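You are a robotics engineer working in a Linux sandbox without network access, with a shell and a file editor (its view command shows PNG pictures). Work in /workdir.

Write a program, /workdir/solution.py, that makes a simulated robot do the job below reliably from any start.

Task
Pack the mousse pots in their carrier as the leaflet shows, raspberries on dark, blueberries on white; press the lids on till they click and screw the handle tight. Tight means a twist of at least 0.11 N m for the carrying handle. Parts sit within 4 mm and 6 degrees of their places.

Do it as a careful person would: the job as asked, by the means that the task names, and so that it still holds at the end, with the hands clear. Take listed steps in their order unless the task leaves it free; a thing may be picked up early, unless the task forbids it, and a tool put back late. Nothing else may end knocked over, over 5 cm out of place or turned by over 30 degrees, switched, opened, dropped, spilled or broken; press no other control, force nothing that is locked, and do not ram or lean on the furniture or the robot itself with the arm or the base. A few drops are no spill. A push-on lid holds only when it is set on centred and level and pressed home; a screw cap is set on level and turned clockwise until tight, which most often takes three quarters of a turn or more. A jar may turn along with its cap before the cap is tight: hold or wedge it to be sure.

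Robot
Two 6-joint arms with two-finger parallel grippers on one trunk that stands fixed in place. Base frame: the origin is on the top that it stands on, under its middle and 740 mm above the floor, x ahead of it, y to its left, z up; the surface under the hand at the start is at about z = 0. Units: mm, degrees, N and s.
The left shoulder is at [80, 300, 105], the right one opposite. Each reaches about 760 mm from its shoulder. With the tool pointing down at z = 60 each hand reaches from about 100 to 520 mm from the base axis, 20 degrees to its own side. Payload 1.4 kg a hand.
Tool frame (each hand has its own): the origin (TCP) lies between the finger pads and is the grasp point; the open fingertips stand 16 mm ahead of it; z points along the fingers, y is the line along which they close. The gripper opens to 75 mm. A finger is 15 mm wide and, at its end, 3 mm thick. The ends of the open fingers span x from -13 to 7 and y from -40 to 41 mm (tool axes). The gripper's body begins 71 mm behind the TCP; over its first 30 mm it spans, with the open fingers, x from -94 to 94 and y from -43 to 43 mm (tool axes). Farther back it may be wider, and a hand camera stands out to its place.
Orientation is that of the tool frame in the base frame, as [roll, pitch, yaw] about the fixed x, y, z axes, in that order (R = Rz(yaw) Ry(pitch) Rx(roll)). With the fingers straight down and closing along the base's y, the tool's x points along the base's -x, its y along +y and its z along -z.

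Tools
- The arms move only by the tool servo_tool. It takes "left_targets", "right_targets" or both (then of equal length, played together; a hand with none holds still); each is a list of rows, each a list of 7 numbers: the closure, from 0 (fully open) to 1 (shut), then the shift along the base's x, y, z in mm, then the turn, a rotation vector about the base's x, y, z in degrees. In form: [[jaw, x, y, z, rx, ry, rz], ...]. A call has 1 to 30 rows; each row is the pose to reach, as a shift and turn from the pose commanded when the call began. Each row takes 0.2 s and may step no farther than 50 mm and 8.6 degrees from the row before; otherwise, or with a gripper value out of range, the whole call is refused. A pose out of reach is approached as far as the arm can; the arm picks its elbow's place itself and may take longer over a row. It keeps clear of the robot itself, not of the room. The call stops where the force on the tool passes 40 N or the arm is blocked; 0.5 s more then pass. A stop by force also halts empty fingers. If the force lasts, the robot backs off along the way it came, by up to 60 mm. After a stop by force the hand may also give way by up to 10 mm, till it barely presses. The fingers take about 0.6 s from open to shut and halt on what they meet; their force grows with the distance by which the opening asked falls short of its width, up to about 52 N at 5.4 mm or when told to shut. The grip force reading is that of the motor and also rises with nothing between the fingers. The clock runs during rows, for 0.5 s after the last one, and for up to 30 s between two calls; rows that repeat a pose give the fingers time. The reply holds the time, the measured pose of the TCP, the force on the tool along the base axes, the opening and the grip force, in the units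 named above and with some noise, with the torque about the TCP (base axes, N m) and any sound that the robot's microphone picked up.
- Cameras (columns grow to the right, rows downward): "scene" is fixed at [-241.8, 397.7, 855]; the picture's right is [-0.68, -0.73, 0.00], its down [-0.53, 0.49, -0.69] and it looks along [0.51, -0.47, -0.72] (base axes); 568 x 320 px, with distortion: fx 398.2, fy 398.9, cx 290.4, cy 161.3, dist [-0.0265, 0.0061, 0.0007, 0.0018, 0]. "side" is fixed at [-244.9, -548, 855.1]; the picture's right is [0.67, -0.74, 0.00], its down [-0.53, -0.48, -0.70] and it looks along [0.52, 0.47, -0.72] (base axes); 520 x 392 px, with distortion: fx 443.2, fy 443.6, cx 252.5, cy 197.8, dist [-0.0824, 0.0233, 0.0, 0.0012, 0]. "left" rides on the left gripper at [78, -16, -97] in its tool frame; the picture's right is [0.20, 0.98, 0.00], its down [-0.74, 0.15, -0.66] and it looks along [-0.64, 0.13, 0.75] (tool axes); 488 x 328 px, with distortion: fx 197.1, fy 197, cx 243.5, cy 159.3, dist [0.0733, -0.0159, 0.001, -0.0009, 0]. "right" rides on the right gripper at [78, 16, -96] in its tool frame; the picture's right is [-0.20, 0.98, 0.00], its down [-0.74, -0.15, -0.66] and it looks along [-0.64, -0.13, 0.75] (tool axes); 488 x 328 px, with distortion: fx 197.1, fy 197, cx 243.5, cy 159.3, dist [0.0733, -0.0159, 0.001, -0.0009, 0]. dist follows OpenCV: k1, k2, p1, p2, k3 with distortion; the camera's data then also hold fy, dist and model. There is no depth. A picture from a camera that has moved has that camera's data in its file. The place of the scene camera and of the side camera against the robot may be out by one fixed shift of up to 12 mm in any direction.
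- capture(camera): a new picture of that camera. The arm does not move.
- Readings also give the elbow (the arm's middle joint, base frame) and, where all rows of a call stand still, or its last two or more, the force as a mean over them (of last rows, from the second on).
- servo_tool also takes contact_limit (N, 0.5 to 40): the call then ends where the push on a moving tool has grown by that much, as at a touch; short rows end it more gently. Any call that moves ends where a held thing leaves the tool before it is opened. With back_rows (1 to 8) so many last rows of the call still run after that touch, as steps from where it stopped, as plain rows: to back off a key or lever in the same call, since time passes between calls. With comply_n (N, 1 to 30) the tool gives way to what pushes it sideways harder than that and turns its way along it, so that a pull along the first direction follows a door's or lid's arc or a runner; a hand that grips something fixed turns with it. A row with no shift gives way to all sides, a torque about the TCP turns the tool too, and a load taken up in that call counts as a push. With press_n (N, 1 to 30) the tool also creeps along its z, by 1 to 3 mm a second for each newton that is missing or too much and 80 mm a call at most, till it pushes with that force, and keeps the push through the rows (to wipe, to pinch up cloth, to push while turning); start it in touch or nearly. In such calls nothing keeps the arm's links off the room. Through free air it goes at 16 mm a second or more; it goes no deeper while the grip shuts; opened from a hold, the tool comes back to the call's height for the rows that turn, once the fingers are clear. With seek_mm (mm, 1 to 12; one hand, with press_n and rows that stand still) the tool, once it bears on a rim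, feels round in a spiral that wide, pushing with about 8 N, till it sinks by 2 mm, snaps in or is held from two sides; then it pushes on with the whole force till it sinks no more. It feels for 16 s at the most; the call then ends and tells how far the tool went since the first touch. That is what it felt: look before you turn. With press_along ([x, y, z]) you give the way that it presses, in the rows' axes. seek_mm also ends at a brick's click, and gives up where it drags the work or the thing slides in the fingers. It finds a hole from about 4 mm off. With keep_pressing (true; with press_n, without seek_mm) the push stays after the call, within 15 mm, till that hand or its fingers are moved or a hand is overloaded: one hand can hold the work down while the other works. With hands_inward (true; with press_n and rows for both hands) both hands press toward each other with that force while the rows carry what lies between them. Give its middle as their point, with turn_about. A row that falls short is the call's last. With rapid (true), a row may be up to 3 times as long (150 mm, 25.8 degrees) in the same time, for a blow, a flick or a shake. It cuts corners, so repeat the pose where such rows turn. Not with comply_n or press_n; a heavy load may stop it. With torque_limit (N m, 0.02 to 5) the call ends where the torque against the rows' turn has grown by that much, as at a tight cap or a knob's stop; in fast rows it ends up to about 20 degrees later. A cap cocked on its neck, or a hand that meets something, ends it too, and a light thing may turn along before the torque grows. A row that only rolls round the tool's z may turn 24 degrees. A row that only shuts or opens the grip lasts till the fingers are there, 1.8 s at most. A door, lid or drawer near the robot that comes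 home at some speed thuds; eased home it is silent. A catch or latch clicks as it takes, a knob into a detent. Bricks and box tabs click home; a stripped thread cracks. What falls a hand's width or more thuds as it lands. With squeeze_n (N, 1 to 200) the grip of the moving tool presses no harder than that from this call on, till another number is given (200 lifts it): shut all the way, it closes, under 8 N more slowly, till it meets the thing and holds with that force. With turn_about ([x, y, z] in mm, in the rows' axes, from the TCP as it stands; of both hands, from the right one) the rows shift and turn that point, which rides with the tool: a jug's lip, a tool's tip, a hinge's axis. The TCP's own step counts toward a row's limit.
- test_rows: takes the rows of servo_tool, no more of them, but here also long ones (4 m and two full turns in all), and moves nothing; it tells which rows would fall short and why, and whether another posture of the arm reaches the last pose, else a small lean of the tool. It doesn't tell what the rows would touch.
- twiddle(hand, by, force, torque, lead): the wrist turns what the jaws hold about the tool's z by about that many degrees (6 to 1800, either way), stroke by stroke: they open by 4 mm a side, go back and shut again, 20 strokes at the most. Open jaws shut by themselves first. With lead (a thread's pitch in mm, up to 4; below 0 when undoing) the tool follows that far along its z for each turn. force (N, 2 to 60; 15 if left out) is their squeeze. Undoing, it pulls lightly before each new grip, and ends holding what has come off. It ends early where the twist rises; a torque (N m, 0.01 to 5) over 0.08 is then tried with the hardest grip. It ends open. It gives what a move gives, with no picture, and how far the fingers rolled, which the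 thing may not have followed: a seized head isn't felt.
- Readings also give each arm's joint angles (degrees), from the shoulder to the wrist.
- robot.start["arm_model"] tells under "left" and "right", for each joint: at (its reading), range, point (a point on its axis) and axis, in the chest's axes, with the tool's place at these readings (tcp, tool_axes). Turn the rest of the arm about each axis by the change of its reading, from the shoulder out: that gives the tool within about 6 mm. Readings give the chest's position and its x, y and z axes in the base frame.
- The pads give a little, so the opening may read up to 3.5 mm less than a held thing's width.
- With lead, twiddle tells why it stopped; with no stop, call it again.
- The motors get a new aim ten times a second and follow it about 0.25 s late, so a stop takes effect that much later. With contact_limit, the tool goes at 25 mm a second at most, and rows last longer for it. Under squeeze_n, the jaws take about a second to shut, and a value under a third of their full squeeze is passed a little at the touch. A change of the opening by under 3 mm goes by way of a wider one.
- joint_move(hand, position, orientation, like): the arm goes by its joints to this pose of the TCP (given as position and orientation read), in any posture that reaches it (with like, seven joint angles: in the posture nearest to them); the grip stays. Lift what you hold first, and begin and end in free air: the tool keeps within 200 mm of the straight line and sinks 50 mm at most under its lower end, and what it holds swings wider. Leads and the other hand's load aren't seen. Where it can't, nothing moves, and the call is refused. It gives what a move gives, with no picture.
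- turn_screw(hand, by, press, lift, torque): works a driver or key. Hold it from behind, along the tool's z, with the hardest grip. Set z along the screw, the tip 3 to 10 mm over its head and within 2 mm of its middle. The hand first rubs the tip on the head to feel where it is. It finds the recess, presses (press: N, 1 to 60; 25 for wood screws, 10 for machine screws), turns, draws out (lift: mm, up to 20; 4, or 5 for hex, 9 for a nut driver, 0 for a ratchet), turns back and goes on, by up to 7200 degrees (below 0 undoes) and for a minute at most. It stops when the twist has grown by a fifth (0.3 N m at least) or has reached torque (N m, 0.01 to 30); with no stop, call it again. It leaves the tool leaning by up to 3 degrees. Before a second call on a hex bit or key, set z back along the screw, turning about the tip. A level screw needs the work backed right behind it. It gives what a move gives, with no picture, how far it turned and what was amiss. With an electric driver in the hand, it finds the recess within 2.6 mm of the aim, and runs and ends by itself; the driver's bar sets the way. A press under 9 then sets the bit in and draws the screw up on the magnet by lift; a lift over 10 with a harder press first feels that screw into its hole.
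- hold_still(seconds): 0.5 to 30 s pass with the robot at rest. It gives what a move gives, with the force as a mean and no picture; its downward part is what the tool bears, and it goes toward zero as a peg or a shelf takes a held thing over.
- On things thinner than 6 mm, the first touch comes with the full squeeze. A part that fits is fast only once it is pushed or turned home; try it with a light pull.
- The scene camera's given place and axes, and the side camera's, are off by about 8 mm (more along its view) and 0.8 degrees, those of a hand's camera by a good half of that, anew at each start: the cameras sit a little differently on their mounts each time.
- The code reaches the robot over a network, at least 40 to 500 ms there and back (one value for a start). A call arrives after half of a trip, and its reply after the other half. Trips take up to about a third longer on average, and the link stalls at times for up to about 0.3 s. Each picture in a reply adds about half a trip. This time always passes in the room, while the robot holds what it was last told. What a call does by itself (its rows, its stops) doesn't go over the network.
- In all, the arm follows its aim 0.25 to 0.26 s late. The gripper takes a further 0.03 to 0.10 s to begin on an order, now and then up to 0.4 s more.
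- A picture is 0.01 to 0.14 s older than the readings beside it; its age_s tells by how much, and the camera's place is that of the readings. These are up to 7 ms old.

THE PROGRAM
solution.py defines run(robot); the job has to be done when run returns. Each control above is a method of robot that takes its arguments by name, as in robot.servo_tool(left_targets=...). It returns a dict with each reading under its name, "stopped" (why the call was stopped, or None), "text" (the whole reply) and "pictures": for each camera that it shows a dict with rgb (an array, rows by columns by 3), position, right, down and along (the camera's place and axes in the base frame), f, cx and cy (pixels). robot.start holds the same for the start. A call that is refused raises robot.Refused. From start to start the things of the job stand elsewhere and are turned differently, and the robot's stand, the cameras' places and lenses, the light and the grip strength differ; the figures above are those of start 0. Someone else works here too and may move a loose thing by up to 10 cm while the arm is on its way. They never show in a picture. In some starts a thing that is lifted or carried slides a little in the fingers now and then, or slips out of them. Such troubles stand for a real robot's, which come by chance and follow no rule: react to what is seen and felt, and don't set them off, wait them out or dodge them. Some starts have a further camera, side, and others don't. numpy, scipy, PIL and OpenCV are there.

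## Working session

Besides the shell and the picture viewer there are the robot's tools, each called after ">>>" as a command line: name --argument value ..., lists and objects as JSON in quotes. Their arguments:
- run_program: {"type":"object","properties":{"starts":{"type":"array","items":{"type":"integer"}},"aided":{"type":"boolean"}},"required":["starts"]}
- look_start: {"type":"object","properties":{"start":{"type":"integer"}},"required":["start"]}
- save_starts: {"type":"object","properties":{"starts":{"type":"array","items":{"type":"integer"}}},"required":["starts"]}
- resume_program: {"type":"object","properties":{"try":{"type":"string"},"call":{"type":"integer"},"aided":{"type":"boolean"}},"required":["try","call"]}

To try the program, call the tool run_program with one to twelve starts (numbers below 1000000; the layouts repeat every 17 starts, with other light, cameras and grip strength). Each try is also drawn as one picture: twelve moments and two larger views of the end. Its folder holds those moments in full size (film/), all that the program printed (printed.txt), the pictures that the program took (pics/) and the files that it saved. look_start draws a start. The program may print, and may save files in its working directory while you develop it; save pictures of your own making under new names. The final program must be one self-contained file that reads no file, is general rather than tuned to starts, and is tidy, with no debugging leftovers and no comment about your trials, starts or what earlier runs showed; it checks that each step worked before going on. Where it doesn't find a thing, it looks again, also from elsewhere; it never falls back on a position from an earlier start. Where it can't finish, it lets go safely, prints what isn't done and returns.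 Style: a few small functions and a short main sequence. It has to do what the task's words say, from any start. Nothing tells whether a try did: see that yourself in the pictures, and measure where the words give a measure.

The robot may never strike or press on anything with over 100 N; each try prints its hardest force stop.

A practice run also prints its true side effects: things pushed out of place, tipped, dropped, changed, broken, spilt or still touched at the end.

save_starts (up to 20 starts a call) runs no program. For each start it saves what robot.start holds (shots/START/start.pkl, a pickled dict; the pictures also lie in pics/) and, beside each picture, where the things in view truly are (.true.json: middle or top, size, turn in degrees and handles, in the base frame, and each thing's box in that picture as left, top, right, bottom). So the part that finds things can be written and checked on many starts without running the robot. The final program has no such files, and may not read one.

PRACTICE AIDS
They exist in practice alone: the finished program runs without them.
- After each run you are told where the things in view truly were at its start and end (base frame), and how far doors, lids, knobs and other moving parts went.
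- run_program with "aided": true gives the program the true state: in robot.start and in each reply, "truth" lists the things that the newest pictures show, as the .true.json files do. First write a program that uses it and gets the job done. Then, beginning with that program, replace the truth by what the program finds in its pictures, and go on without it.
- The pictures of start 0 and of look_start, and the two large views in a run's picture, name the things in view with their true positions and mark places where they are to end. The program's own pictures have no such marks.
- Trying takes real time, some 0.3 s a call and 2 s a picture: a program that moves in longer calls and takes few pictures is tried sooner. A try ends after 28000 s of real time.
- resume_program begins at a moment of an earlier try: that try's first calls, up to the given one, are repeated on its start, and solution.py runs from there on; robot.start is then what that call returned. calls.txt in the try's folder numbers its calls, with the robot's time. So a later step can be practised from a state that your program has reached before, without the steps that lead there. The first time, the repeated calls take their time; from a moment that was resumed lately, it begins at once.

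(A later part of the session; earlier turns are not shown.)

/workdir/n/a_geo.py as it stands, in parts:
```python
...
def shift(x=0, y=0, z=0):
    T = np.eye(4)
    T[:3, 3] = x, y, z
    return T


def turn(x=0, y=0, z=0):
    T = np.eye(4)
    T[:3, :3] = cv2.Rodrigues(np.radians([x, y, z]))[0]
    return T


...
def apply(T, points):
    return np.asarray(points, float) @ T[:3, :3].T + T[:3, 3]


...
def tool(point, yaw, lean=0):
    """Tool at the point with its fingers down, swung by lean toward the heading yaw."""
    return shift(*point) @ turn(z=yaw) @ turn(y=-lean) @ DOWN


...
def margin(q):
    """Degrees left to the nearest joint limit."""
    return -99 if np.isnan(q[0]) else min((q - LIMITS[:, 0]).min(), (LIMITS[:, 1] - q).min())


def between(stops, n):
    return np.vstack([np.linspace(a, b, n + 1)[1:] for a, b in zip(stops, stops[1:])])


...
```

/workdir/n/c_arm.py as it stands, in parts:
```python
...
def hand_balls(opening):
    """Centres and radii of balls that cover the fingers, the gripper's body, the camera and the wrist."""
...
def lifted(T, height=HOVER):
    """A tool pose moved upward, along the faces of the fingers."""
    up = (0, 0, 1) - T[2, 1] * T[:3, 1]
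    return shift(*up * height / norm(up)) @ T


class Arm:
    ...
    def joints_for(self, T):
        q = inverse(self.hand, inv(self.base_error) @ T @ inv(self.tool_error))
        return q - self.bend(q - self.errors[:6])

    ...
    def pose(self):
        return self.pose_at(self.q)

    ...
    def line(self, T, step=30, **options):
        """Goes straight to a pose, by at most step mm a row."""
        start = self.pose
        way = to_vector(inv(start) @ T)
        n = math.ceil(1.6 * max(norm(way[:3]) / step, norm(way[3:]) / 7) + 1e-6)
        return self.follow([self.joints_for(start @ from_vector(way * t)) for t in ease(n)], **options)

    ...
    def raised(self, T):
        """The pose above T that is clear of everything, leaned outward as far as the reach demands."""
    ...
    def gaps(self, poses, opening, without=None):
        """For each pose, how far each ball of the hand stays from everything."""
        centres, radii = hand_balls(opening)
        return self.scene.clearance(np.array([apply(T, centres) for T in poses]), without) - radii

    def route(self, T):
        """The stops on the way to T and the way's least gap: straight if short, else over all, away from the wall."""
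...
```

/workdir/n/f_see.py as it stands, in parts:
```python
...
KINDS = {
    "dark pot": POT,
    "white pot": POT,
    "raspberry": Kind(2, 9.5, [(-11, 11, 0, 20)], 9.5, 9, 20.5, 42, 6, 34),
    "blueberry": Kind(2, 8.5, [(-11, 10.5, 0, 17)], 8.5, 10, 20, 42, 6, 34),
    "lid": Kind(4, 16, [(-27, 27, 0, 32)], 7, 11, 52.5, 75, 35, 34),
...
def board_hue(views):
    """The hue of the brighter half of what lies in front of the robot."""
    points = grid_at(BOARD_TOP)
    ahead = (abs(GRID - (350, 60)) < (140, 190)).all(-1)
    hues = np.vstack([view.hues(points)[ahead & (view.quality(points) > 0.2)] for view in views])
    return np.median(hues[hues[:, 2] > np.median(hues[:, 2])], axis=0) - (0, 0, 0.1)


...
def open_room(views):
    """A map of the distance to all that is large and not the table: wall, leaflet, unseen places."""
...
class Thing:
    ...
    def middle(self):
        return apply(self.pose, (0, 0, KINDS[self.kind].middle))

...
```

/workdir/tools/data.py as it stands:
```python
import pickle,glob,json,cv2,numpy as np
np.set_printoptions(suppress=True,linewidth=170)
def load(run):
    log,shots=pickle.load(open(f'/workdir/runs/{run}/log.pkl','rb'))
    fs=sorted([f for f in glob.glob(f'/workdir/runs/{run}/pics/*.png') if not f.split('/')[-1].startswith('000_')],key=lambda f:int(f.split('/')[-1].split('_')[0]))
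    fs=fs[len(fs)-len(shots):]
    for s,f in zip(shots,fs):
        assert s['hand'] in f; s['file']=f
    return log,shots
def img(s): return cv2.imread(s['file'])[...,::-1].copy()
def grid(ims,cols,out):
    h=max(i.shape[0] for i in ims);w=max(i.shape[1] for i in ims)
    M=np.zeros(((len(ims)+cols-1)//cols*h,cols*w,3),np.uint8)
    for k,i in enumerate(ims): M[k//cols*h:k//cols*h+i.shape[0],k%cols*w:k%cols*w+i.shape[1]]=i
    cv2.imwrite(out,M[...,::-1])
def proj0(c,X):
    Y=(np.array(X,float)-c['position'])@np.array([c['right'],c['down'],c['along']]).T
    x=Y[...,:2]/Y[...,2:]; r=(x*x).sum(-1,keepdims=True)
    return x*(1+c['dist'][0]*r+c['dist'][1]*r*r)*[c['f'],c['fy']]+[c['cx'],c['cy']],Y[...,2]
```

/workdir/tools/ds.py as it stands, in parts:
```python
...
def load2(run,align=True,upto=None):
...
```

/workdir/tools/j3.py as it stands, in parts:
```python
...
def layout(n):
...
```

```bash
cd /workdir && cat n/f_see.py n/g_cal.py n/h_plan.py n/x_aid.py
```

```text
# ---------------------------------------------------------------- finding things

CELL = 4
GRID = np.dstack(np.mgrid[60:660:CELL, -720:860:CELL]).astype(float)
# Redness, yellowness and brightness against the board's, and their spread.
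HUES = {
    "board": ((0, 0, 0), (0.025, 0.04, 0.25)),
    "table": ((0.07, 0.04, -0.25), (0.045, 0.06, 0.3)),
    "carrier": ((0.13, -0.04, -0.75), (0.05, 0.06, 0.3)),
    "dark pot": ((0.02, -0.18, -0.62), (0.05, 0.05, 0.3)),
    "white pot": ((-0.09, -0.09, 0.15), (0.03, 0.045, 0.3)),
    "lid": ((-0.11, -0.22, -0.05), (0.04, 0.05, 0.35)),
    "handle": ((0.24, 1.1, -0.5), (0.12, 0.4, 0.5)),
    "raspberry": ((0.69, -0.36, -0.9), (0.2, 0.12, 0.5)),
    "blueberry": ((-0.28, -0.73, -0.73), (0.1, 0.15, 0.5)),
    "robot": ((-0.17, -0.32, -1), (0.05, 0.07, 0.5)),
}
# middle: height of the spot that shows its hue; solid: rings (inner and outer radius, bottom, top);
# grip: height at which it is held, depth: how far ahead of the TCP; seat: its foot above the carrier's top.
Kind = namedtuple("Kind", "count middle solid grip depth width opening squeeze seat")
POT = Kind(2, 28, [(-27, 26.5, 0, 50), (20.5, 23.5, 50, 58)], 44, 0, 52, 75, 25, -16)
KINDS = {
    "dark pot": POT,
    "white pot": POT,
    "raspberry": Kind(2, 9.5, [(-11, 11, 0, 20)], 9.5, 9, 20.5, 42, 6, 34),
    "blueberry": Kind(2, 8.5, [(-11, 10.5, 0, 17)], 8.5, 10, 20, 42, 6, 34),
    "lid": Kind(4, 16, [(-27, 27, 0, 32)], 7, 11, 52.5, 75, 35, 34),
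    "handle": Kind(1, 8, [(-13, 13, 0, 15), (-5, 5, 15, 88), (-18, 18, 88, 114)], 102, 3, 34.5, 60, 25, 4),
}
SP = {}  #D
SURE = 0.4  # score from which a thing counts as seen
LEVEL = (15, 15, 0.3, 0.05, 0.05, 20)
LEANING = (15, 15, 2, 4, 4, 30)


def grid_at(height):
    return np.dstack([GRID, 0 * GRID[..., 0] + height])


def blur(image, mm):
    return cv2.GaussianBlur(image, (0, 0), mm / CELL)


def board_hue(views):
    """The hue of the brighter half of what lies in front of the robot."""
    points = grid_at(BOARD_TOP)
    ahead = (abs(GRID - (350, 60)) < (140, 190)).all(-1)
    hues = np.vstack([view.hues(points)[ahead & (view.quality(points) > 0.2)] for view in views])
    return np.median(hues[hues[:, 2] > np.median(hues[:, 2])], axis=0) - (0, 0, 0.1)


def likeness(views, height):
    """For each hue, a map from above of how far the views agree on it at this height."""
    means, spreads = np.array(list(HUES.values()), np.float32).transpose(1, 0, 2)
    points = grid_at(height)
    votes = np.zeros((*GRID.shape[:2], len(HUES)))
    for view in views:
        quality = view.quality(points)
        seen = quality > 0.05
        off = ((view.hues(points)[seen] - view.arm.board_hue)[:, None] - means) / spreads
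        odds = (1 + (off**2).sum(-1) / 6) ** -4.5 / spreads.prod(1) ** 0.5
        votes[seen] += odds * (quality[seen] / odds.sum(1))[:, None]
    return dict(zip(HUES, np.moveaxis(votes, -1, 0) / (votes.sum(-1) + 0.03)))


def find_slab(like, half, yaws, top):
    """The pose of the rectangle that stands out most in a map."""
    span = np.arange(-(max(half) // CELL + 20), max(half) // CELL + 21) * CELL
    best = []
    for yaw in yaws:
        out = (abs(np.dstack(np.meshgrid(span, span, indexing="ij")) @ turn(z=yaw)[:2, :2]) - half).max(-1)
        inside, rim = (out < 0) & (out > -50), (out > 0) & (out < 30)
        match = cv2.filter2D(like, -1, inside / inside.sum() - rim / rim.sum(), borderType=cv2.BORDER_CONSTANT)
        best.append((match.max(), yaw, *GRID.reshape(-1, 2)[match.argmax()]))
    _, yaw, x, y = max(best)
    return shift(x, y, top) @ turn(z=yaw)


def find_carrier(views):
    like = likeness(views, CARRIER_TOP)
    return find_slab(like["carrier"] + 0.7 * like["dark pot"], (88, 88), range(0, 90, 5), CARRIER_TOP)


def find_board(views):
    like = likeness(views, BOARD_TOP)
    guess = find_slab(like["board"] + like["white pot"], (160, 370), range(-20, 21, 2), BOARD_TOP)
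    return fit(views, SHAPES["board"], guess, LEVEL)[0]


def along_grain(views, carrier):
    """The carrier's pose with x along its grain."""
    flat = np.dstack(np.mgrid[-80:81:2, -80:81:2])
    points = apply(carrier, np.dstack([flat, 0 * flat[..., 0]]))
    bare = (norm(abs(flat) - 49, axis=-1) > 33) & (norm(flat, axis=-1) > 22)
    streaks = np.hstack([abs(np.array(np.gradient(blur(view.hues(points)[..., 2], 5))))[:, bare & (view.quality(points) > 0.3)]
                         for view in views])
    along_x, along_y = np.median(streaks, axis=1)
    return carrier @ turn(z=90 * (along_x > along_y))


def open_room(views):
    """A map of the distance to all that is large and not the table: wall, leaflet, unseen places."""
    like = likeness(views, 0)
    _, patches = cv2.connectedComponents(np.uint8(blur(like["board"] + like["table"] + like["carrier"], 4) > 0.4))
    other = np.pad(np.uint8(patches != np.bincount(patches[patches > 0]).argmax()), 41, "edge")
    large = cv2.morphologyEx(other, cv2.MORPH_OPEN, np.ones((41, 41)))[41:-41, 41:-41]
    large[:42] = large[42]  # the strip along the robot is partly hidden by it
    return CELL * (cv2.distanceTransform(1 - large, cv2.DIST_L2, 5) - cv2.distanceTransform(large, cv2.DIST_L2, 5))


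def nearest_views(views, point, within=600):
    merit = [view.quality(point).item() / norm(view.pose[:3, 3] - point) for view in views]
    return [views[i] for i in np.argsort(merit)[::-1][:4] if merit[i] > 0.15 / within]


def resting(kind, xy, level, tip, yaw=0):
    """The pose of a thing tipped toward the heading yaw, with its middle over xy and its lowest point on a level."""
    T = shift(*xy) @ turn(z=yaw) @ turn(y=tip) @ shift(z=-KINDS[kind].middle)
    return shift(z=level - min(apply(T, points)[:, 2].min() for points, _ in SHAPES[kind])) @ T


def recognise(views, kind, xy, levels):
    """Tries a kind of thing in the ways it can rest near xy; gives the best pose and its score."""
    def attempt(level, tip, yaw):
        T, score = fit(views, SHAPES[kind], resting(kind, xy, level, tip, yaw), LEANING if tip == 22 else LEVEL)
        return T, score - 0.05 * (tip > 0) - 0.1 * (tip == 22 and (len(levels) == 1 or tilt(T) < 12))

    views = nearest_views(views, np.r_[xy, levels[0] + KINDS[kind].middle])
    ways = [(0, 0)]
    if "berry" not in kind:
        ways += [*product([22], range(0, 360, 60)), *product([88], range(0, 360, 30))]
    if kind in ("lid", "handle"):
        ways += [(180, 0)]
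    return max((attempt(level, *way) for level in levels for way in ways), key=lambda result: result[1])


def box_distance(excess):
    return norm(np.maximum(excess, 0), axis=-1) + np.minimum(excess.max(-1), 0)


def ring_distance(points, rings):
    r, z = norm(points[..., :2], axis=-1), points[..., 2]
    return np.min([box_distance(np.stack([np.maximum(r0 - r, r - r1), np.maximum(z0 - z, z - z1)], -1))
                   for r0, r1, z0, z1 in rings], axis=0)


class Thing:
    """A part; `seat` is its pose in the carrier once it is packed."""

    def __init__(self, kind):
        self.kind, self.pose, self.score, self.seat = kind, shift(350, 0, -500), 0, None

    @property
    def middle(self):
        return apply(self.pose, (0, 0, KINDS[self.kind].middle))

    def distance(self, points):
        return ring_distance(apply(inv(self.pose), points), KINDS[self.kind].solid)


class Scene:
    """Where everything is."""

    def __init__(self, views, carrier):
        self.carrier, self.board, self.room = along_grain(views, carrier), find_board(views), open_room(views)
        self.things = [Thing(kind) for kind in KINDS for _ in range(KINDS[kind].count)]
        self.update(views)

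    def ground(self, xy):
        """The height of what a thing would rest on."""
        points = np.concatenate([xy, 0 * xy[..., :1]], -1)
        on_board, on_carrier = (abs(apply(inv(T), points)[..., :2]) for T in (self.board, self.carrier))
        height = np.select([norm(on_carrier - 49, axis=-1) < 25, on_carrier.max(-1) < 88, (on_board < (160, 370)).all(-1)],
                           [CARRIER_TOP + POT.seat, CARRIER_TOP, BOARD_TOP])
        for thing in self.things:
            if thing.seat is not None and "pot" in thing.kind:
                height[norm(xy - thing.pose[:2, 3], axis=-1) < 26] = CARRIER_TOP + KINDS["lid"].seat
        return height

    def levels(self, kind, xy):
        return np.unique(self.ground(lathe((1, 0), (KINDS[kind].solid[0][1] + 8, 0), centre=xy)[:, :2]))

    def clearance(self, points, without=None):
        """The distance of points from the table and all that stands on it; the leaflet leans back."""
        cells = (points[..., :2] - points[..., 2:] * (0.4, 0) - GRID[0, 0]) / CELL
        by_base = np.concatenate([points[..., :1] - 60, abs(points[..., 1:2]) - 300, points[..., 2:]], -1)
        return np.min([points[..., 2], sample(self.room, cells[..., ::-1]) - 5,
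                       box_distance(abs(apply(inv(self.board), points) + (0, 0, 15)) - (161, 371, 15)),
                       box_distance(abs(apply(inv(self.carrier), points) + (0, 0, 39)) - (89, 89, 39)),
                       box_distance(abs(by_base) - (40, 100, 20)), ring_distance(by_base, [(-45, 45, 0, 130)]),
                       ring_distance(points, [(-30, 30, 0, 900)]),
                       *(thing.distance(points) for thing in self.things if thing is not without)], axis=0)

    def sightings(self, views, kind, known):
        """Fits a kind of thing to the spots of its hue that no known thing explains."""
        size = KINDS[kind].solid[0][1]
        hues = likeness(views, self.ground(GRID) + KINDS[kind].middle)
        like = hues[kind] + 0.6 * hues["carrier"] * (kind == "dark pot")
        spots = blur(like, size / 2.5) - 0.6 * blur(like, size * 1.3)
        peaks = (spots == cv2.dilate(spots, np.ones((9, 9)))) & (spots > 0.06) & (self.room > size - 5) & (GRID[..., 0] > 85 + 30 * (abs(abs(GRID[..., 1]) - 300) < 110))
        places = [xy for xy in GRID[peaks][np.argsort(-spots[peaks])]
                  if all(norm(xy - thing.middle[:2]) > size for thing in known if thing.kind == kind)]
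        for xy in places[:KINDS[kind].count + 5]:
            r = recognise(views, kind, xy, self.levels(kind, xy)); SP[r[1]] = spots[(GRID == xy).all(-1)][0]  #D
            yield (*r, kind)

    def update(self, views):
        """Checks the loose things against new views, and looks in them for those that are not where they were."""
        for thing in self.things:
            near = nearest_views(views, thing.middle, 100)
            if near and thing.seat is None and thing.score > SURE:
                thing.score = fit(near, SHAPES[thing.kind], thing.pose, LEANING, reaches=(4, 2, 2))[1]
        known = [thing for thing in self.things if thing.score > SURE]
        kinds = [kind for kind in KINDS if any(thing.kind == kind and thing not in known for thing in self.things)]
        found = [sighting for kind in kinds for sighting in self.sightings(views, kind, known)]
        self.found = found  #D
        for pose, score, kind in sorted(found, key=lambda sighting: -sighting[1]):
            middle = apply(pose, (0, 0, KINDS[kind].middle))
            lost = [thing for thing in self.things if thing.kind == kind and thing not in known]
            if lost and score > SURE and all(thing.distance(middle) > 0.7 * KINDS[kind].middle
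                                             for thing in known if thing.seat is None):
                thing = min(lost, key=lambda thing: norm(middle - thing.middle))
                thing.pose, thing.score = pose, score
                known.append(thing)


# ---------------------------------------------------------------- calibration

def look_from(arm, point, yaw, roll=0):
    """A picture from high over a point, or from as near to it as the arm comes with ease."""
    away = (point - shoulder(arm.hand)) * (1, 1, 0)
    point = point + away * (np.clip(norm(away), 180, 470) / norm(away) - 1)
    arm.visit(arm.raised(tool(point, yaw) @ turn(x=roll)))
    return arm.look()


def survey(arm):
    side = SIDE[arm.hand]
    stops = (300, 240, 85), (330, 280, 10), (280, 280, -85), (240, 90, -130), (270, 90, 20)
    return [look_from(arm, np.array([x, y * side, 0]), yaw * side) for x, y, yaw in stops]


def calibrate_mount(arm):
    """Finds where the camera sits on the hand from the outline of the fingers."""
    arm.travel(tool(shoulder(arm.hand) + (300, 0, 225), 0, 60))
    view = arm.look()
    view.free[:250] = 1
    shape = fingers(75)
    guess = slide(view, shape, arm.pose, 20)
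    arm.mount = inv(fit([view], shape, guess, (12, 12, 12, 7, 7, 7), guess, (12, 8, 5, 3, 2, 2))[0]) @ view.pose


def carrier_views(arm, carrier, views):
    """Looks at the carrier from several sides; gives the joint angles and its pose in the camera for each."""
    centre, sights = carrier[:3, 3], []
    toward = heading(centre - shoulder(arm.hand))
    for yaw, back, z, roll in ((-60, 40, 0, 0), (-30, 110, 0, 12), (0, 20, 210, -12), (0, 130, 0, 0), (30, 60, 200, 12), (60, 60, 0, 0)):
        view = look_from(arm, apply(shift(*centre[:2]) @ turn(z=toward + yaw), (-back, 0, z)), toward + yaw, roll)
        shape = SHAPES["carrier"]
        seen, found = fit([view], shape, slide(view, shape, carrier, 24), (40, 40, 40, 10, 10, 10), None, (12, 8, 5, 3, 2, 2))
        print('cal', arm.hand, round(found, 2), to_vector(inv(carrier) @ seen).round(1))  #D
        if found > 0.55:
            sights.append((arm.q, inv(arm.pose) @ seen))
        views.append(view)
    return sights


def calibrate_arms(arms, sights, carrier):
    """Finds the errors of both arms' readings that make all their sights of the level carrier agree."""
    def placed(x):
        return carrier @ shift(x[0], x[1]) @ turn(z=x[2])

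    def misfit(x):
        out, back = [x[3:]], inv(placed(x))
        for arm, errors in zip(arms, np.split(x[3:], 2)):
            arm.set_errors(errors)
            out += [to_vector(back @ arm.pose_at(q) @ T) / (0.6, 0.6, 0.6, 0.2, 0.2, 0.2) for q, T in sights[arm]]
        return np.concatenate(out)

    x = least_squares(misfit, np.zeros(3 + 2 * len(ERROR_SPREAD)), loss="soft_l1", f_scale=2, max_nfev=12).x
    r = misfit(x)
    print('calib', x.round(1), r[40:].reshape(-1, 6).std(0).round(2))  #D
    return placed(x)


def get_bearings(arms):
    """Looks over the table with both hands, calibrates them on the carrier, and gives the scene."""
    views = []
    for arm in arms:
        arm.line(arm.raised(arm.pose), 15)
        calibrate_mount(arm)
    for arm in arms:
        views += survey(arm)
        arm.board_hue = board_hue([view for view in views if view.arm is arm])
    carrier = find_carrier(views)
    sights = {arm: carrier_views(arm, carrier, views) for arm in arms[::-1]}
    if min(map(len, sights.values())) < 3:
        raise Trouble("the carrier can't be found")
    carrier = calibrate_arms(arms, sights, carrier)
    for view in views:
        view.pose = view.arm.pose_at(view.q) @ view.arm.mount
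    scene = arms[0].scene = arms[1].scene = Scene(views, carrier)
    return scene


# ---------------------------------------------------------------- planning

Move = namedtuple("Move", "arm grasp goal final")  # grasp: the tool in the thing's frame; goal: the thing's new pose
SPINS = [turn(z=yaw) for yaw in range(0, 360, 10)]


def efforts(arm, poses, opening, without=None, rise=HOVER):
    """How awkward each pose is for a hand; infinite where it is out of reach or hemmed in."""
    costs = np.full(len(poses), np.inf)
    for i, T in enumerate(poses):
        if T[2, 2] < -0.3 and abs(T[2, 1]) < 0.5:
            q = arm.joints_for(T)
            slack = min(margin(q), margin(arm.joints_for(lifted(T, rise))), q[2] - 25)
            if slack > 2:
                slant = 10 * (1 + T[2, :3] @ (0.26, 0, 0.97))
                costs[i] = 2 / slack + slant + (q[4] / 45) ** 2 + (q[5] / 75) ** 2 + (45 / q[2]) ** 4
    within = np.flatnonzero(costs < np.inf)
    if len(within):
        gaps = arm.gaps([poses[i] for i in within], opening, without)
        costs[within] += np.where(gaps.min(1) > 0, 0.3 * np.exp(-abs(gaps) / 6).sum(1), np.inf)
    return costs


def cheapest(costs, n):
    return [i for i in np.argsort(costs)[:n] if costs[i] < np.inf]


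def look_at(arms, point, height, before=()):
    """A picture of a point with the TCP at a height, from another side than the views before; None if there is none."""
    poses = []
    for yaw, lean in product(range(0, 360, 15), (-20, -10, 0, 10, 20, 30, 45)):
        T = tool((0, 0, height), yaw, lean)
        eye, ray = apply(T, (78, 0, -97)), (T @ turn(y=lean / 5 - 24))[:3, 2]
        poses.append(shift(*(point - eye - ray * (point[2] - eye[2]) / ray[2])) @ T)
    eyes = np.array([apply(T, (78, 0, -97)) for T in poses])
    again = sum(5 * np.exp(-norm(eyes - view.pose[:3, 3], axis=1) ** 2 / 70**2) for view in before)
    costs = np.concatenate([efforts(arm, poses, 75, rise=0) + again + norm(eyes - point, axis=1) / 60
                            + (abs(arm.q - PARKED).max() < 10) for arm in arms])
    for i in cheapest(costs, 60):
        arm, T = arms[i // len(poses)], poses[i % len(poses)]
        if arm.reaches(T):
            arm.opening = 75
            arm.visit(T)
            return arm.look()


def free_spots(scene):
    """The roomiest level spot of each part of the board, with its distance from all things."""
    points = apply(scene.board, np.dstack([*np.mgrid[-125:126:14, -335:336:12], np.zeros((18, 56))]))
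    room = np.minimum(box_distance(abs(apply(inv(scene.carrier), points)[..., :2]) - 88), 100)
    for thing in scene.things:
        room = np.minimum(room, thing.distance(points))
    parts = [np.s_[i:i + 9, j:j + 8] for i in (0, 9) for j in range(0, 56, 8)]
    return [(points[part].reshape(-1, 3)[room[part].argmax()], room[part].max()) for part in parts if room[part].max() > 50]


def goals(scene, thing, seat):
    """Where a thing may go, as (place, attitude, penalty): its seat, or a free spot to be gripped anew from."""
    yield scene.carrier @ seat, np.eye(4), 0
    tips = {"handle": [0], "lid": [0, 12, 24, 90], "dark pot": [0, 12, 24, 88], "white pot": [0, 12, 24, 88]}
    nearer = shoulder("left" if scene.carrier[1, 3] > 0 else "right")
    for (point, room), tip in product(free_spots(scene), tips.get(thing.kind, range(0, 181, 12))):
        detour = max(norm(point - nearer) - 430, 0) / 30 + norm(point - thing.middle) / 300 + (100 - room) / 40
        for signed in {tip, -tip}:
            yield shift(*point), resting(thing.kind, (0, 0), 0, signed), 7 + detour + tip / 6


def plan(scene, arms, thing, seat, rng):
    """The easiest way to grip a thing and set it down, tried in the order of the effort known so far."""
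    kind, places, queue, puts = KINDS[thing.kind], list(goals(scene, thing, seat)), [], {}
    for a, lean in product(range(2), range(-180, 180, 5)):
        grasp = tool((0, 0, kind.grip), 0, lean) @ shift(z=-kind.depth)
        costs = efforts(arms[a], [thing.pose @ spin @ grasp for spin in SPINS], kind.opening, thing) + rng(len(SPINS))
        queue += [(costs[i] + place[2], a, lean, p, i, -1, grasp) for i in cheapest(costs, 8) for p, place in enumerate(places)]
    heapq.heapify(queue)
    while queue:
        cost, a, lean, p, i, j, grasp = heapq.heappop(queue)
        arm, (place, attitude, _) = arms[a], places[p]
        if j < 0:
            if (a, lean, p) not in puts:
                puts[a, lean, p] = efforts(arm, [place @ spin @ attitude @ grasp for spin in SPINS], kind.width + 12, thing)
            for j in cheapest(puts[a, lean, p], 8):
                heapq.heappush(queue, (cost + puts[a, lean, p][j], a, lean, p, i, j, grasp))
            continue
        move = Move(arm, SPINS[i] @ grasp, place @ SPINS[j] @ attitude @ inv(SPINS[i]), p == 0)
        if all(arm.reaches(lifted(T @ move.grasp), T @ move.grasp) for T in (thing.pose, move.goal)):
            print(f' plan {arm.hand} cost {cost:.1f} lean {lean} goal {move.goal[:3,3].round()} tip {tilt(attitude):.0f} n {len(puts)}', *[arm.joints_for(T @ move.grasp).round() for T in (thing.pose, move.goal)])  #D
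            return move
    raise Trouble(f"there is no way to grip the {thing.kind}")


np.set_printoptions(suppress=True,linewidth=200,precision=2)
NAMES={'pot carrier':'carrier','dark mousse pot':'dark pot','white mousse pot':'white pot','raspberry':'raspberry','blueberry':'blueberry','dome lid':'lid','carrying handle':'handle'}
import pickle
class Spy:
    def __init__(s,r): s.r=r; s.start=r.start; s.Refused=r.Refused; s.truth=r.start.get('truth'); s.n=0
    def __getattr__(s,n):
        def f(**k):
            r=getattr(s.r,n)(**k); s.n+=1
            if n=='capture': s.truth=r.get('truth')
            return r
        return f
def tpose(t): return shift(*t['centre'][:2],t['foot_top_z'][0]+24*('carrier' in t['name']))@turn(z=(t['yaw']+45)%90-45)
def things(T,k): return [t for t in T if NAMES.get(t['name'])==k]
STD=('position','orientation','ft_force','mean force','torque','grip_width','gripper_force','joint angles','elbow','joints allow','chest','time_s')
def extra(r): return (' | '.join(l for l in r['text'].split('\n') if not any(s in l.split(':')[0] and len(l.split(':')[0])<55 for s in STD))).replace('the force on the tool changed by as much as was asked','touch').replace("; the commanded pose now lies on the row's line, as far along as the tool got",'')
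def say(a,tag,T=None):
    r=a.reply; h=a.hand
    print(f"#{a.robot.n} t{r['time_s']} {tag}",a.pose[:3,3].round(1) if T is None else np.r_[(a.pose-T)[:3,3],to_vector(a.pose@inv(T))[3:]].round(1),'lag',(a.aim-a.q).round(1),'F',a.force.round(1),'M',r[h+'_torque'],'w',a.width,'g',r[h+'_gripper_force'],extra(r))
def tru(a,k,near):
    a.robot.capture(camera=a.hand); L=things(a.robot.truth,k)
    if not L: print('   truth none'); return
    t=min(L,key=lambda t:norm(np.array(t['centre'][:2])-near[:2])); print('   truth',k,(np.array(t['centre'][:2])-near[:2]).round(1),t['foot_top_z'],'tilt',t['tilt'],'yaw',t['yaw'],{x:y for x,y in t.items() if x not in('name','centre','foot_top_z','tilt','yaw','size')}); return t
def setup(robot):
    robot=Spy(robot); T=robot.truth; arms=[Arm(robot,h) for h in SIDE]; C=tpose(things(T,'carrier')[0]); S={}
    for a in arms: park(a)
    for a in arms:
        print('mount',calibrate_mount(a)); S[a]=carrier_views(a,C); park(a)
    C2=calibrate_arms(arms,S,C); G=C@inv(C2)
    for a in arms: a.base_error=G@a.base_error
    print('STATE',robot.n); pickle.dump((T,C,[{k:v for k,v in a.__dict__.items() if k in('errors','base_error','tool_error','mount','home')} for a in arms]),open('state.pkl','wb'))
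    return robot,arms,T,C
def resume(robot,f):
    robot=Spy(robot); T,C,D=pickle.load(open(f,'rb'))
    if not robot.start.get('pictures') or len(robot.start['pictures'])<3: robot.start=dict(robot.start,pictures={h:robot.capture(camera=h)['pictures'][h] for h in SIDE})
    arms=[Arm(robot,h) for h in SIDE]
    for a,d in zip(arms,D): a.__dict__.update(d)
    return robot,arms,T,C
def aim(a,p,lean,dy=0): return tool(p,heading(np.array(p)-shoulder(a.hand))+dy,lean)
def pick(a,t,h,lean,opening=75,sq=200):
    P=tpose(t); G=aim(a,P[:3,3]+(0,0,h),lean); a.opening=opening
    travel(a,shift(z=45)@G); a.line(G,15); a.settle(G)
    a.grip(0,sq); say(a,'shut',G); tt=tru(a,NAMES[t['name']],P[:3,3])
    a.line(shift(z=40)@G,15)
def autolean(a,*ps,l0=15):
    for l in range(l0,60,3):
        if all(margin(a.joints_for(aim(a,p,l)))>3 for p in ps): print('lean',l); return l
VIEWS=[]
_look=Arm.look
def look(self):
    v=_look(self); v.truth=self.robot.truth; v.width=self.width; v.n=self.robot.n; VIEWS.append(v); return v
Arm.look=look
def dump(robot,arms,**k):
    pickle.dump(dict(k,truth=robot.start.get('truth'),arms=[{k:v for k,v in a.__dict__.items() if k not in('robot','reply')} for a in arms],
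      views=[dict(hand=v.arm.hand,q=v.q,width=v.width,n=v.n,truth=v.truth,tag=getattr(v,'tag',''),lens={k:x for k,x in v.picture.items() if k!='rgb'}) for v in VIEWS]),open('data.pkl','wb'))
```

```bash
cd /workdir && cat tools/j3.py tools/ds.py tools/fake.py tools/lst2.py; cat tools/i1.py; ls n/exp; cat n/exp/e6.py
```

```text
from ds import *
import sys,time,json
from multiprocessing import Pool
cv2.setNumThreads(1)
class R:
    def __init__(s,n): s.start=pickle.load(open(f'shots/{n}/start.pkl','rb'))
    def test_rows(s,**k): return {'text':''}
def layout(n):
    T={}
    for f in glob.glob(f'shots/{n}/pics/*.true.json'):
        for t in json.load(open(f))['things']: T[(t['name'],tuple(t['centre']))]=t
    T=list(T.values()); sc=Scene.__new__(Scene); sc.carrier=tpose(things(T,'carrier')[0]); B=[t for t in T if 'board' in t['name']][0]; LF=[t for t in T if 'leaflet' in t['name']][0]['centre']
    sc.board=shift(*B['centre'][:2],15)@turn(z=B['yaw']+90); large=np.uint8((abs(GRID[...,1]-B['centre'][1])>540)|((GRID[...,0]>LF[0]-96)&(abs(GRID[...,1]-LF[1])<210+.3*(GRID[...,0]-540))))
    sc.room=CELL*(cv2.distanceTransform(1-large,cv2.DIST_L2,5)-cv2.distanceTransform(large,cv2.DIST_L2,5)); sc.things=[]
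    for k in KINDS:
        for t in things(T,k):
            th=Thing(k); c=apply(inv(sc.board),t['centre']); e=abs(c[:2])-(160,370); h=heading(sc.board[:3,:2]@(np.sign(c[:2])*(e==e.max())))
            if k=='handle' and t['tilt']>50: h=-62
            th.pose=shift(*t['centre'])@turn(z=h)@turn(y=t['tilt'])@shift(z=-t['size'][2]/2); th.score=1; sc.things.append(th)
    arms=[Arm(R(n),h) for h in SIDE]
    for a in arms: a.scene=sc; a.q=a.aim=PARKED
    return sc,arms
def one(n):
    import io,contextlib
    sc,arms=layout(n); o=io.StringIO(); W=WELLS
    with contextlib.redirect_stdout(o):
        for k,ws in(('dark pot',W[2:]),('white pot',W[:2]),('raspberry',W[2:]),('blueberry',W[:2]),('lid',W),('handle',[(0,0)])):
            for th,w in zip([t for t in sc.things if t.kind==k],ws):
                for i in range(5):
                    print(n,k[:5],th.middle.round(),'T%.0f'%tilt(th.pose),end=''); t0=time.time()
                    try: m=plan(sc,arms,th,shift(*w,KINDS[k].seat),np.zeros)
                    except Trouble as e: print(' NO WAY'); th.pose=sc.carrier@shift(*w,KINDS[k].seat); break
                    th.pose=m.goal if tilt(m.goal)>30 or m.final else resting(k,m.goal[:2,3],15,0)
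                    if time.time()-t0>8: print('   slow',round(time.time()-t0))
                    if m.final: break
    import re
    return [l for l in o.getvalue().split('\n') if l and ('cost' not in l or float(re.search(r'cost ([\d.]+)',l)[1])>7.5)]
if __name__=='__main__':
    for L in Pool(2).map(one,[int(x) for x in sys.argv[1:]] or range(17)): print('\n'.join(' '.join(l.replace('. ',' ').replace('.]',']').split()) for l in L))
from old import *
import warnings; warnings.simplefilter('ignore')
def load2(run,align=True,upto=None):
    d=pickle.load(open(f'runs/{run}/data.pkl','rb')); arms={}
    for x in d['arms']: a=Arm.__new__(Arm); a.__dict__.update(x); arms[a.hand]=a
    fs=sorted([f for f in glob.glob(f'runs/{run}/pics/*.png') if '/000_' not in f],key=lambda f:int(f.split('/')[-1].split('_')[0]))
    G=np.eye(4)
    if align and d.get('truth'): G=shift(*(tpose(things(d['truth'],'carrier')[0])-d['carrier'])[:3,3])
    V=[]
    for s,f in list(zip(d['views'],fs))[:upto]:
        a=arms[s['hand']]; assert s['hand'] in f; P=G@a.pose_at(s['q'])
        v=View(dict(s['lens'],rgb=cv2.imread(f)[...,::-1].copy()),P@a.mount); v.free[212:]=0; v.hide(fingers(s['width']),P)
        v.arm=a; v.q=s['q']; v.tool=P; v.truth=s['truth']; v.tag=s['tag']; v.n=s['n']; v.file=f; v.width=s['width']; V.append(v)
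    T={}
    for v in V[2:24]:
        for t in v.truth or []: T[(t['name'],tuple(np.round(np.array(t['centre'])/8)))]=t
    d['all']=list(T.values()); return V,arms,d
SURVEYS=[f'014_start{n}' for n in(17,18,19,20,22,23,25,26,28,30,31,32)]
def show(v,k=1,g=.75): return cv2.resize((((v.picture['rgb']/255.)**g)*255).astype('u1'),None,fx=k,fy=k,interpolation=cv2.INTER_CUBIC)
def crop(v,c,mm,size=200,shapes=(),text=''):
    u=v.pixels(np.array(c,float)); k=size/(mm*197/max(apply(inv(v.pose),c)[2],30))
    im=cv2.warpAffine(show(v),np.array([[-k,0,size/2+u[0]*k],[0,-k,size/2+u[1]*k]]),(size,size),flags=cv2.INTER_CUBIC)
    for (sh,T),col in zip(shapes,[(0,255,0),(255,0,255),(0,255,255)]*9):
        for p in v.contours(sh,T)[1]: cv2.circle(im,tuple(np.round(size/2-(p-u)*k).astype(int).tolist()),0 if size<250 else 1,col,-1)
    cv2.putText(im,text,(2,12),0,.42,(255,255,0)); return im
exec(open('solution.py').read())
class Fake:
    Refused=ValueError
    def __init__(s,n=12):
        s.start=pickle.load(open(f'shots/{n}/start.pkl','rb')); s.r=dict(s.start,stopped=None,text=''); s.t=0; s.low=[]
    def servo_tool(s,**k):
        for h in SIDE:
            if h+'_targets' in k:
                rows=np.array(k[h+'_targets']); p=np.array(s.r[h+'_position']); R=Rotation.from_euler('xyz',s.r[h+'_orientation'],degrees=True)
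                Rs=Rotation.from_rotvec(np.vstack([[0,0,0],rows[:,4:]]),degrees=True)
                assert norm(np.diff(np.vstack([[0,0,0],rows[:,1:4]]),axis=0),axis=1).max()<50 and np.degrees((Rs[1:]*Rs[:-1].inv()).magnitude()).max()<8.6
                s.low.append(round(min(0,rows[-1,3])-rows[:,3].min()))
                s.r[h+'_position']=p+rows[-1,1:4]; s.r[h+'_orientation']=(Rs[-1]*R).as_euler('xyz',degrees=True); s.t+=len(rows)*.2+.5
        return dict(s.r)
    def hold_still(s,**k): return dict(s.r)
    def capture(s,camera): return s.start
if __name__=='__main__':
  for c in((333,-60),(235,-225),(229,226),(409,-57),(214,-72)):
    r=Spy(Fake())
    for h in SIDE:
        a=Arm(r,h); a.line(a.raised(a.pose),15); calibrate_mount(a); a.park(); survey(a); carrier_views(a,shift(*c,39)); a.park()
    print(r.r.t,r.r.low)
import json,sys,glob
for s in map(int,sys.argv[1:]):
    T={}
    for f in glob.glob(f'shots/{s}/pics/*.true.json'):
        for t in json.load(open(f))['things']: T[(t['name'],tuple(t['centre']))]=t
    o=[]
    for (n,c),t in sorted(T.items()):
        n={'pot carrier':'CAR','dark mousse pot':'D','white mousse pot':'W','raspberry':'r','blueberry':'b','dome lid':'L','carrying handle':'H','maple board':'B','mousse pot leaflet':'LF'}[n]
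        o.append(f"{n}({c[0]:.0f},{c[1]:.0f},{c[2]:.0f}"+(f" y{t['yaw']:.0f}" if n in('CAR',) or t['tilt']>4 else '')+(f" T{t['tilt']}" if t['tilt']>0 else '')+")")
    print(s,len(T),' '.join(o))
from ds import *
import sys,time
from multiprocessing import Pool
cv2.setNumThreads(1)
def one(run):
    V,arms,d=load2(run); V=V[2:]; o=[]; t0=time.time()
    for h,a in arms.items(): a.board_hue=board_hue([v for v in V if v.arm is a][:5])
    C=tpose(things(d['all'],'carrier')[0]); sc=Scene(V,C)
    B=[t for t in d['all'] if 'board' in t['name']][0]
    o.append(f"{run} t{time.time()-t0:.0f} board {sc.board[:2,3]-B['centre'][:2]} {heading(sc.board[:3,0])-B['yaw']-90:.1f} grain {(heading(sc.carrier[:3,0])-things(d['all'],'carrier')[0]['yaw']+45)%180-45:.0f} carrier {to_vector(inv(C)@find_carrier(V[:5]+V[11:16]))[[0,1,5]]}")
    used=[]; s=''
    for t in d['all']:
        k=NAMES.get(t['name'])
        if k in(None,'carrier'): continue
        c=np.array(t['centre']); th=min([x for x in sc.things if x.kind==k],key=lambda x:norm(apply(x.pose,(0,0,t['size'][2]/2))-c)); e=apply(th.pose,(0,0,t['size'][2]/2))-c
        if norm(e)>5 or (abs(tilt(th.pose)-t['tilt'])>6 and 'berry' not in k): o.append(f"   BAD {k} {c} T{t['tilt']} err {e} tilt {tilt(th.pose):.0f} score {th.score:.2f}")
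        s+=f"{k[0]}{th.score*100:.0f}/{SP.get(th.score,0)*100:.0f} "
    F=[(f"{sco*100:.0f}/{SP[sco]*100:.0f}",k,apply(P,(0,0,KINDS[k].middle)).round().tolist(),round(tilt(P))) for P,sco,k in sc.found if sco>.35 and all(norm(apply(P,(0,0,t['size'][2]/2))-t['centre'])>12 for t in things(d['all'],k))]
    o.append('   '+s+' FALSE '+' '.join(f'{a}{k[0]}{c}T{t}' for a,k,c,t in F))
    return '\n'.join(o),np.dstack([np.clip(sc.room,0,200)+55*(sc.room>0)]*3).astype('u1')[::-1,::-1]
if __name__=='__main__':
    R=Pool(2).map(one,[f'014_start{n}' for n in sys.argv[1:]] or SURVEYS); print('\n'.join(r[0] for r in R)); grid([r[1] for r in R],3,'v/a.png')
e3.py
e4.py
e5.py
e6.py
e7.py
def run(robot):
    robot=Spy(robot); T=robot.truth; arms=[Arm(robot,h) for h in SIDE]; C=tpose(things(T,'carrier')[0]); S={}
    for a in arms: a.line(a.raised(a.pose),15); calibrate_mount(a)
    arms[0].park()
    for a in arms[::-1]: survey(a); S[a]=carrier_views(a,C); a.park()
    C2=calibrate_arms(arms,S,C); dump(robot,arms,carrier=C2)
```

```bash
cd /workdir && for i in 0 2 5 9 11; do python3 tools/lst2.py $i; done; cat n/exp/e4.py n/exp/e5.py | head -120
```

```text
0 16 b(242,190,24) b(317,284,24) H(378,-305,72 T1) D(397,-59,44) D(443,116,44) L(287,-381,31) L(483,-110,31) L(490,-263,31) L(499,-414,31) B(351,-76,8) LF(637,-50,133) CAR(220,-115,33 y-113) r(386,242,25) r(490,-177,25) W(115,149,26 y85 T88) W(329,169,44)
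2 16 b(279,345,9 y45 T180) b(317,258,24) H(453,-223,72) D(141,164,26 y104 T88) D(317,129,44) L(203,-73,31) L(239,-396,31) L(346,-428,31) L(487,-105,31) B(358,-70,8) LF(642,-60,133) CAR(235,-225,33 y171) r(215,31,25) r(494,-26,25) W(169,257,35 y38 T22) W(436,299,44)
5 16 b(154,511,9) b(452,582,24) H(490,59,72) D(391,363,44) D(474,367,44) L(179,-18,26 y58 T27) L(373,-58,31) L(481,240,31) L(556,-39,16) B(353,240,8) LF(633,241,133) CAR(229,226,33 y-99) r(274,532,25) r(355,292,25) W(196,677,26 y-168 T88) W(201,401,44)
9 16 b(166,357,9 y54 T180) b(265,423,10 y-169 T72) H(479,-276,72) D(290,337,44) D(336,189,44) L(238,-130,31) L(407,-319,31) L(471,-122,31) L(482,28,31) B(353,40,8) LF(636,52,133) CAR(306,5,33 y-180) r(177,111,10) r(182,305,10) W(130,192,26 y-87 T88) W(372,393,44)
11 16 b(264,335,9) b(361,29,24) H(335,-365,31 y-152 T87) D(353,129,44) D(392,-41,44) L(259,-405,31) L(379,-260,31) L(473,-216,31) L(492,-125,31) B(353,-60,8) LF(640,-60,133) CAR(214,-72,33 y153) r(146,120,10 y-90 T90) r(500,140,25) W(385,304,44) W(444,49,44)
def run(robot):
    robot=Spy(robot); arms=[Arm(robot,h) for h in SIDE]; L,R=arms; log=[]; rng=np.random.default_rng(1)
    for a in arms: park(a)
    L.swing(polar('left',400,-50,180,20))
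    steps=[np.ones(6)*s for s in [.15]*10+[-.15]*16+[.15]*12]+[rng.normal(0,1,6)*rng.choice([.3,.6,1.2]) for _ in range(45)]
    for d in steps:
        L.command([L.aim+d]*2); q1=L.q; F=L.force
        L.read(robot.hold_still(seconds=1)); log.append((L.aim,q1,L.q,F,L.force))
    pickle.dump(log,open('log.pkl','wb'))
def run(robot):
    robot=Spy(robot); arms=[Arm(robot,h) for h in SIDE]; L,R=arms
    for a in arms: park(a); say(a,'park',polar(a.hand,240,50,220,20)); a.read(robot.hold_still(seconds=1)); say(a,'park',polar(a.hand,240,50,220,20))
    for G in(polar('left',400,-50,180,20),polar('left',300,20,180,20),polar('left',400,-50,180,20)):
        L.swing(G); say(L,'x',G); L.read(robot.hold_still(seconds=1)); say(L,'x',G)
```

View /workdir/start0/pics/000_side.png

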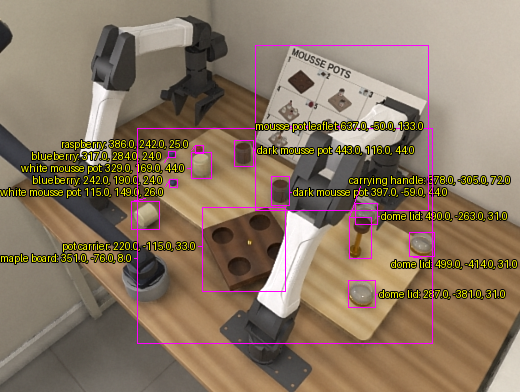

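```bash
cd /workdir && export OMP_NUM_THREADS=1 OPENBLAS_NUM_THREADS=1 && cat > tools/j4.py <<'E'
from j3 import *
for n,k,xy in((5,'lid',(556,-39)),(9,'raspberry',(182,305))):
    sc,arms=layout(n); th=min([t for t in sc.things if t.kind==k],key=lambda t:norm(t.middle[:2]-xy)); kind=KINDS[k]
    print(n,k,th.middle, apply(inv(sc.board),th.middle))
    for a in arms:
        out=[]
        for lean in range(-80,81,5):
            grasp=tool((0,0,kind.grip),0,lean)@shift(z=-kind.depth)
            for i,s in enumerate(SPINS):
                T=th.pose@s@grasp; q=a.joints_for(T); sl=min(margin(q),margin(a.joints_for(lifted(T))),q[2]-25)
                if sl>2:
                    g=a.gaps([T],kind.opening,th)[0]; out.append((g.min().round(1),lean,i*10,round(sl),g.argmin(),apply(T,hand_balls(kind.opening)[0][g.argmin()]).round()))
        out.sort(key=lambda o:-o[0]); print(a.hand,len(out),*out[:6],sep='\n  ')
E
python3 tools/j4.py; cat tools/old.py | head -30
```

```text
5 lid [556. -39.  16.] [ 203. -279.    1.]
left
  118
  (np.float64(-0.4), 40, 350, 31, np.int64(69), array([432.,  -1.,  40.]))
  (np.float64(-4.7), 40, 0, 23, np.int64(68), array([501.,  42.,  85.]))
  (np.float64(-10.2), 35, 350, 17, np.int64(54), array([576.,  40., 127.]))
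  (np.float64(-11.8), 45, 0, 35, np.int64(69), array([424., -23.,  28.]))
  (np.float64(-11.8), 45, 10, 23, np.int64(69), array([424., -46.,  28.]))
  (np.float64(-11.8), 45, 340, 46, np.int64(69), array([438.,  21.,  28.]))
right
  173
  (np.float64(1.3), 25, 40, 19, np.int64(54), array([525.,  40., 124.]))
  (np.float64(1.1), 35, 50, 42, np.int64(0), array([524., -16.,   1.]))
  (np.float64(1.0), 35, 30, 46, np.int64(61), array([497.,  21., 108.]))
  (np.float64(-0.4), 40, 40, 55, np.int64(69), array([ 447., -110.,   40.]))
  (np.float64(-0.4), 40, 50, 52, np.int64(69), array([ 461., -128.,   40.]))
  (np.float64(-0.4), 40, 350, 43, np.int64(69), array([432.,  -1.,  40.]))
9 raspberry [182.  305.    9.5] [-171.   265.    -5.5]
left
  646
  (np.float64(-5.5), -10, 180, 18, np.int64(70), array([124., 289., 127.]))
  (np.float64(-7.0), 25, 140, 18, np.int64(12), array([202., 318.,   8.]))
  (np.float64(-7.1), -10, 150, 18, np.int64(13), array([202., 320.,   9.]))
  (np.float64(-7.1), -10, 210, 18, np.int64(37), array([202., 290.,   9.]))
  (np.float64(-7.4), -10, 190, 18, np.int64(69), array([122., 311., 127.]))
  (np.float64(-7.5), 30, 220, 16, np.int64(68), array([100., 342.,  94.]))
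right
  98
  (np.float64(-11.9), 45, 290, 27, np.int64(24), array([204., 312.,   2.]))
  (np.float64(-15.2), 45, 280, 34, np.int64(54), array([105., 278., 128.]))
  (np.float64(-20.6), 40, 280, 21, np.int64(54), array([103., 288., 128.]))
  (np.float64(-21.7), 40, 270, 26, np.int64(54), array([101., 302., 128.]))
  (np.float64(-22.1), 50, 270, 48, np.int64(70), array([198., 174.,  18.]))
  (np.float64(-22.1), 50, 280, 44, np.int64(70), array([221., 178.,  18.]))
import sys; sys.path[:0]=['tools']
from data import *
import glob as _g
for _f in sorted(_g.glob('n/[a-w]_*.py')): exec(open(_f).read())
exec(open('n/x_aid.py').read())
def oview(s):
    v=View(dict(s['cam'],rgb=img(s)),s['T']); v.free[212:]=0; v.hide(fingers(s['read'][s['hand']+'_grip_width']),s['T']@inv(s['M'])); return v
```

```bash
cd /workdir && export OMP_NUM_THREADS=1 OPENBLAS_NUM_THREADS=1 && cat > tools/j5.py <<'E'
from j3 import *
sc,arms=layout(5); k='lid'; th=min([t for t in sc.things if t.kind==k],key=lambda t:norm(t.middle[:2]-(556,-39))); kind=KINDS[k]
V,ar,d=load2('014_start22'); V=V[2:]
for h,a in ar.items(): a.board_hue=board_hue([v for v in V if v.arm is a][:5])
r0=sc.room; r1=open_room(V)
for room in (r0,r1):
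  sc.room=room; a=arms[1]
  for lean,sp in((25,40),(35,50),(35,30),(30,40),(30,30),(30,20)):
    T=th.pose@turn(z=sp)@tool((0,0,kind.grip),0,lean)@shift(z=-kind.depth); stops,g=a.route(lifted(T))
    P=list(map(a.pose_at,between([a.q,*stops],10))); G=a.gaps(P,75); i,j=np.unravel_index(G.argmin(),G.shape)
    print(lean,sp,a.gaps([T],75,th).min().round(1),a.joints_for(T).round(),round(g,1),i,j,apply(P[i],hand_balls(75)[0][j]).round(),a.raised(lifted(T))[:3,2:].T.round(2).tolist())
ims=[np.dstack([np.clip(r,0,200)+55*(r>0)]*3).astype('u1') for r in(r0,r1)]
for im in ims:
    cv2.circle(im,(int((-39+720)/4),int((556-60)/4)),7,(255,0,0),1); cv2.line(im,(int((31+720)/4),int((537-60)/4)),(int((451+720)/4),int((537-60)/4)),(0,255,0))
grid([cv2.resize(im[::-1,::-1],None,fx=2,fy=2) for im in ims],1,'v/a.png')
E
rm -f v/*.png; python3 tools/j5.py
```

```text
25 40 1.3 [ 27.  58.  44.  54.   5. -12.] -106.0 0 48 [ 181. -381.  699.] [[0.48, 0.36, -0.8], [549.9, -43.33, 173.31]]
35 50 1.1 [ 25.  47.  67.  33.  14. -21.] -106.0 0 48 [ 181. -381.  699.] [[0.42, 0.47, -0.78], [551.15, -44.25, 174.38]]
35 30 1.0 [27. 45. 71. 29.  1. -2.] -106.0 0 48 [ 181. -381.  699.] [[0.52, 0.3, -0.8], [550.14, -42.37, 174.67]]
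30 40 -1.3 [ 27.  51.  59.  41.   7. -12.] -106.0 0 48 [ 181. -381.  699.] [[0.49, 0.38, -0.79], [550.15, -43.4, 173.78]]
30 30 -0.9 [28. 50. 60. 40.  1. -2.] -106.0 0 48 [ 181. -381.  699.] [[0.54, 0.3, -0.79], [549.6, -42.61, 173.75]]
30 20 -0.5 [29. 50. 60. 40. -4.  7.] -106.0 0 48 [ 181. -381.  699.] [[0.57, 0.22, -0.79], [549.19, -41.74, 173.76]]
25 40 1.3 [ 27.  58.  44.  54.   5. -12.] -42.0 0 48 [ 181. -381.  699.] [[0.48, 0.36, -0.8], [549.9, -43.33, 173.31]]
35 50 1.1 [ 25.  47.  67.  33.  14. -21.] -42.0 0 48 [ 181. -381.  699.] [[0.42, 0.47, -0.78], [551.15, -44.25, 174.38]]
35 30 1.0 [27. 45. 71. 29.  1. -2.] -42.0 0 48 [ 181. -381.  699.] [[0.52, 0.3, -0.8], [550.14, -42.37, 174.67]]
30 40 -1.3 [ 27.  51.  59.  41.   7. -12.] -42.0 0 48 [ 181. -381.  699.] [[0.49, 0.38, -0.79], [550.15, -43.4, 173.78]]
30 30 -0.9 [28. 50. 60. 40.  1. -2.] -42.0 0 48 [ 181. -381.  699.] [[0.54, 0.3, -0.79], [549.6, -42.61, 173.75]]
30 20 -0.5 [29. 50. 60. 40. -4.  7.] -42.0 0 48 [ 181. -381.  699.] [[0.57, 0.22, -0.79], [549.19, -41.74, 173.76]]
```

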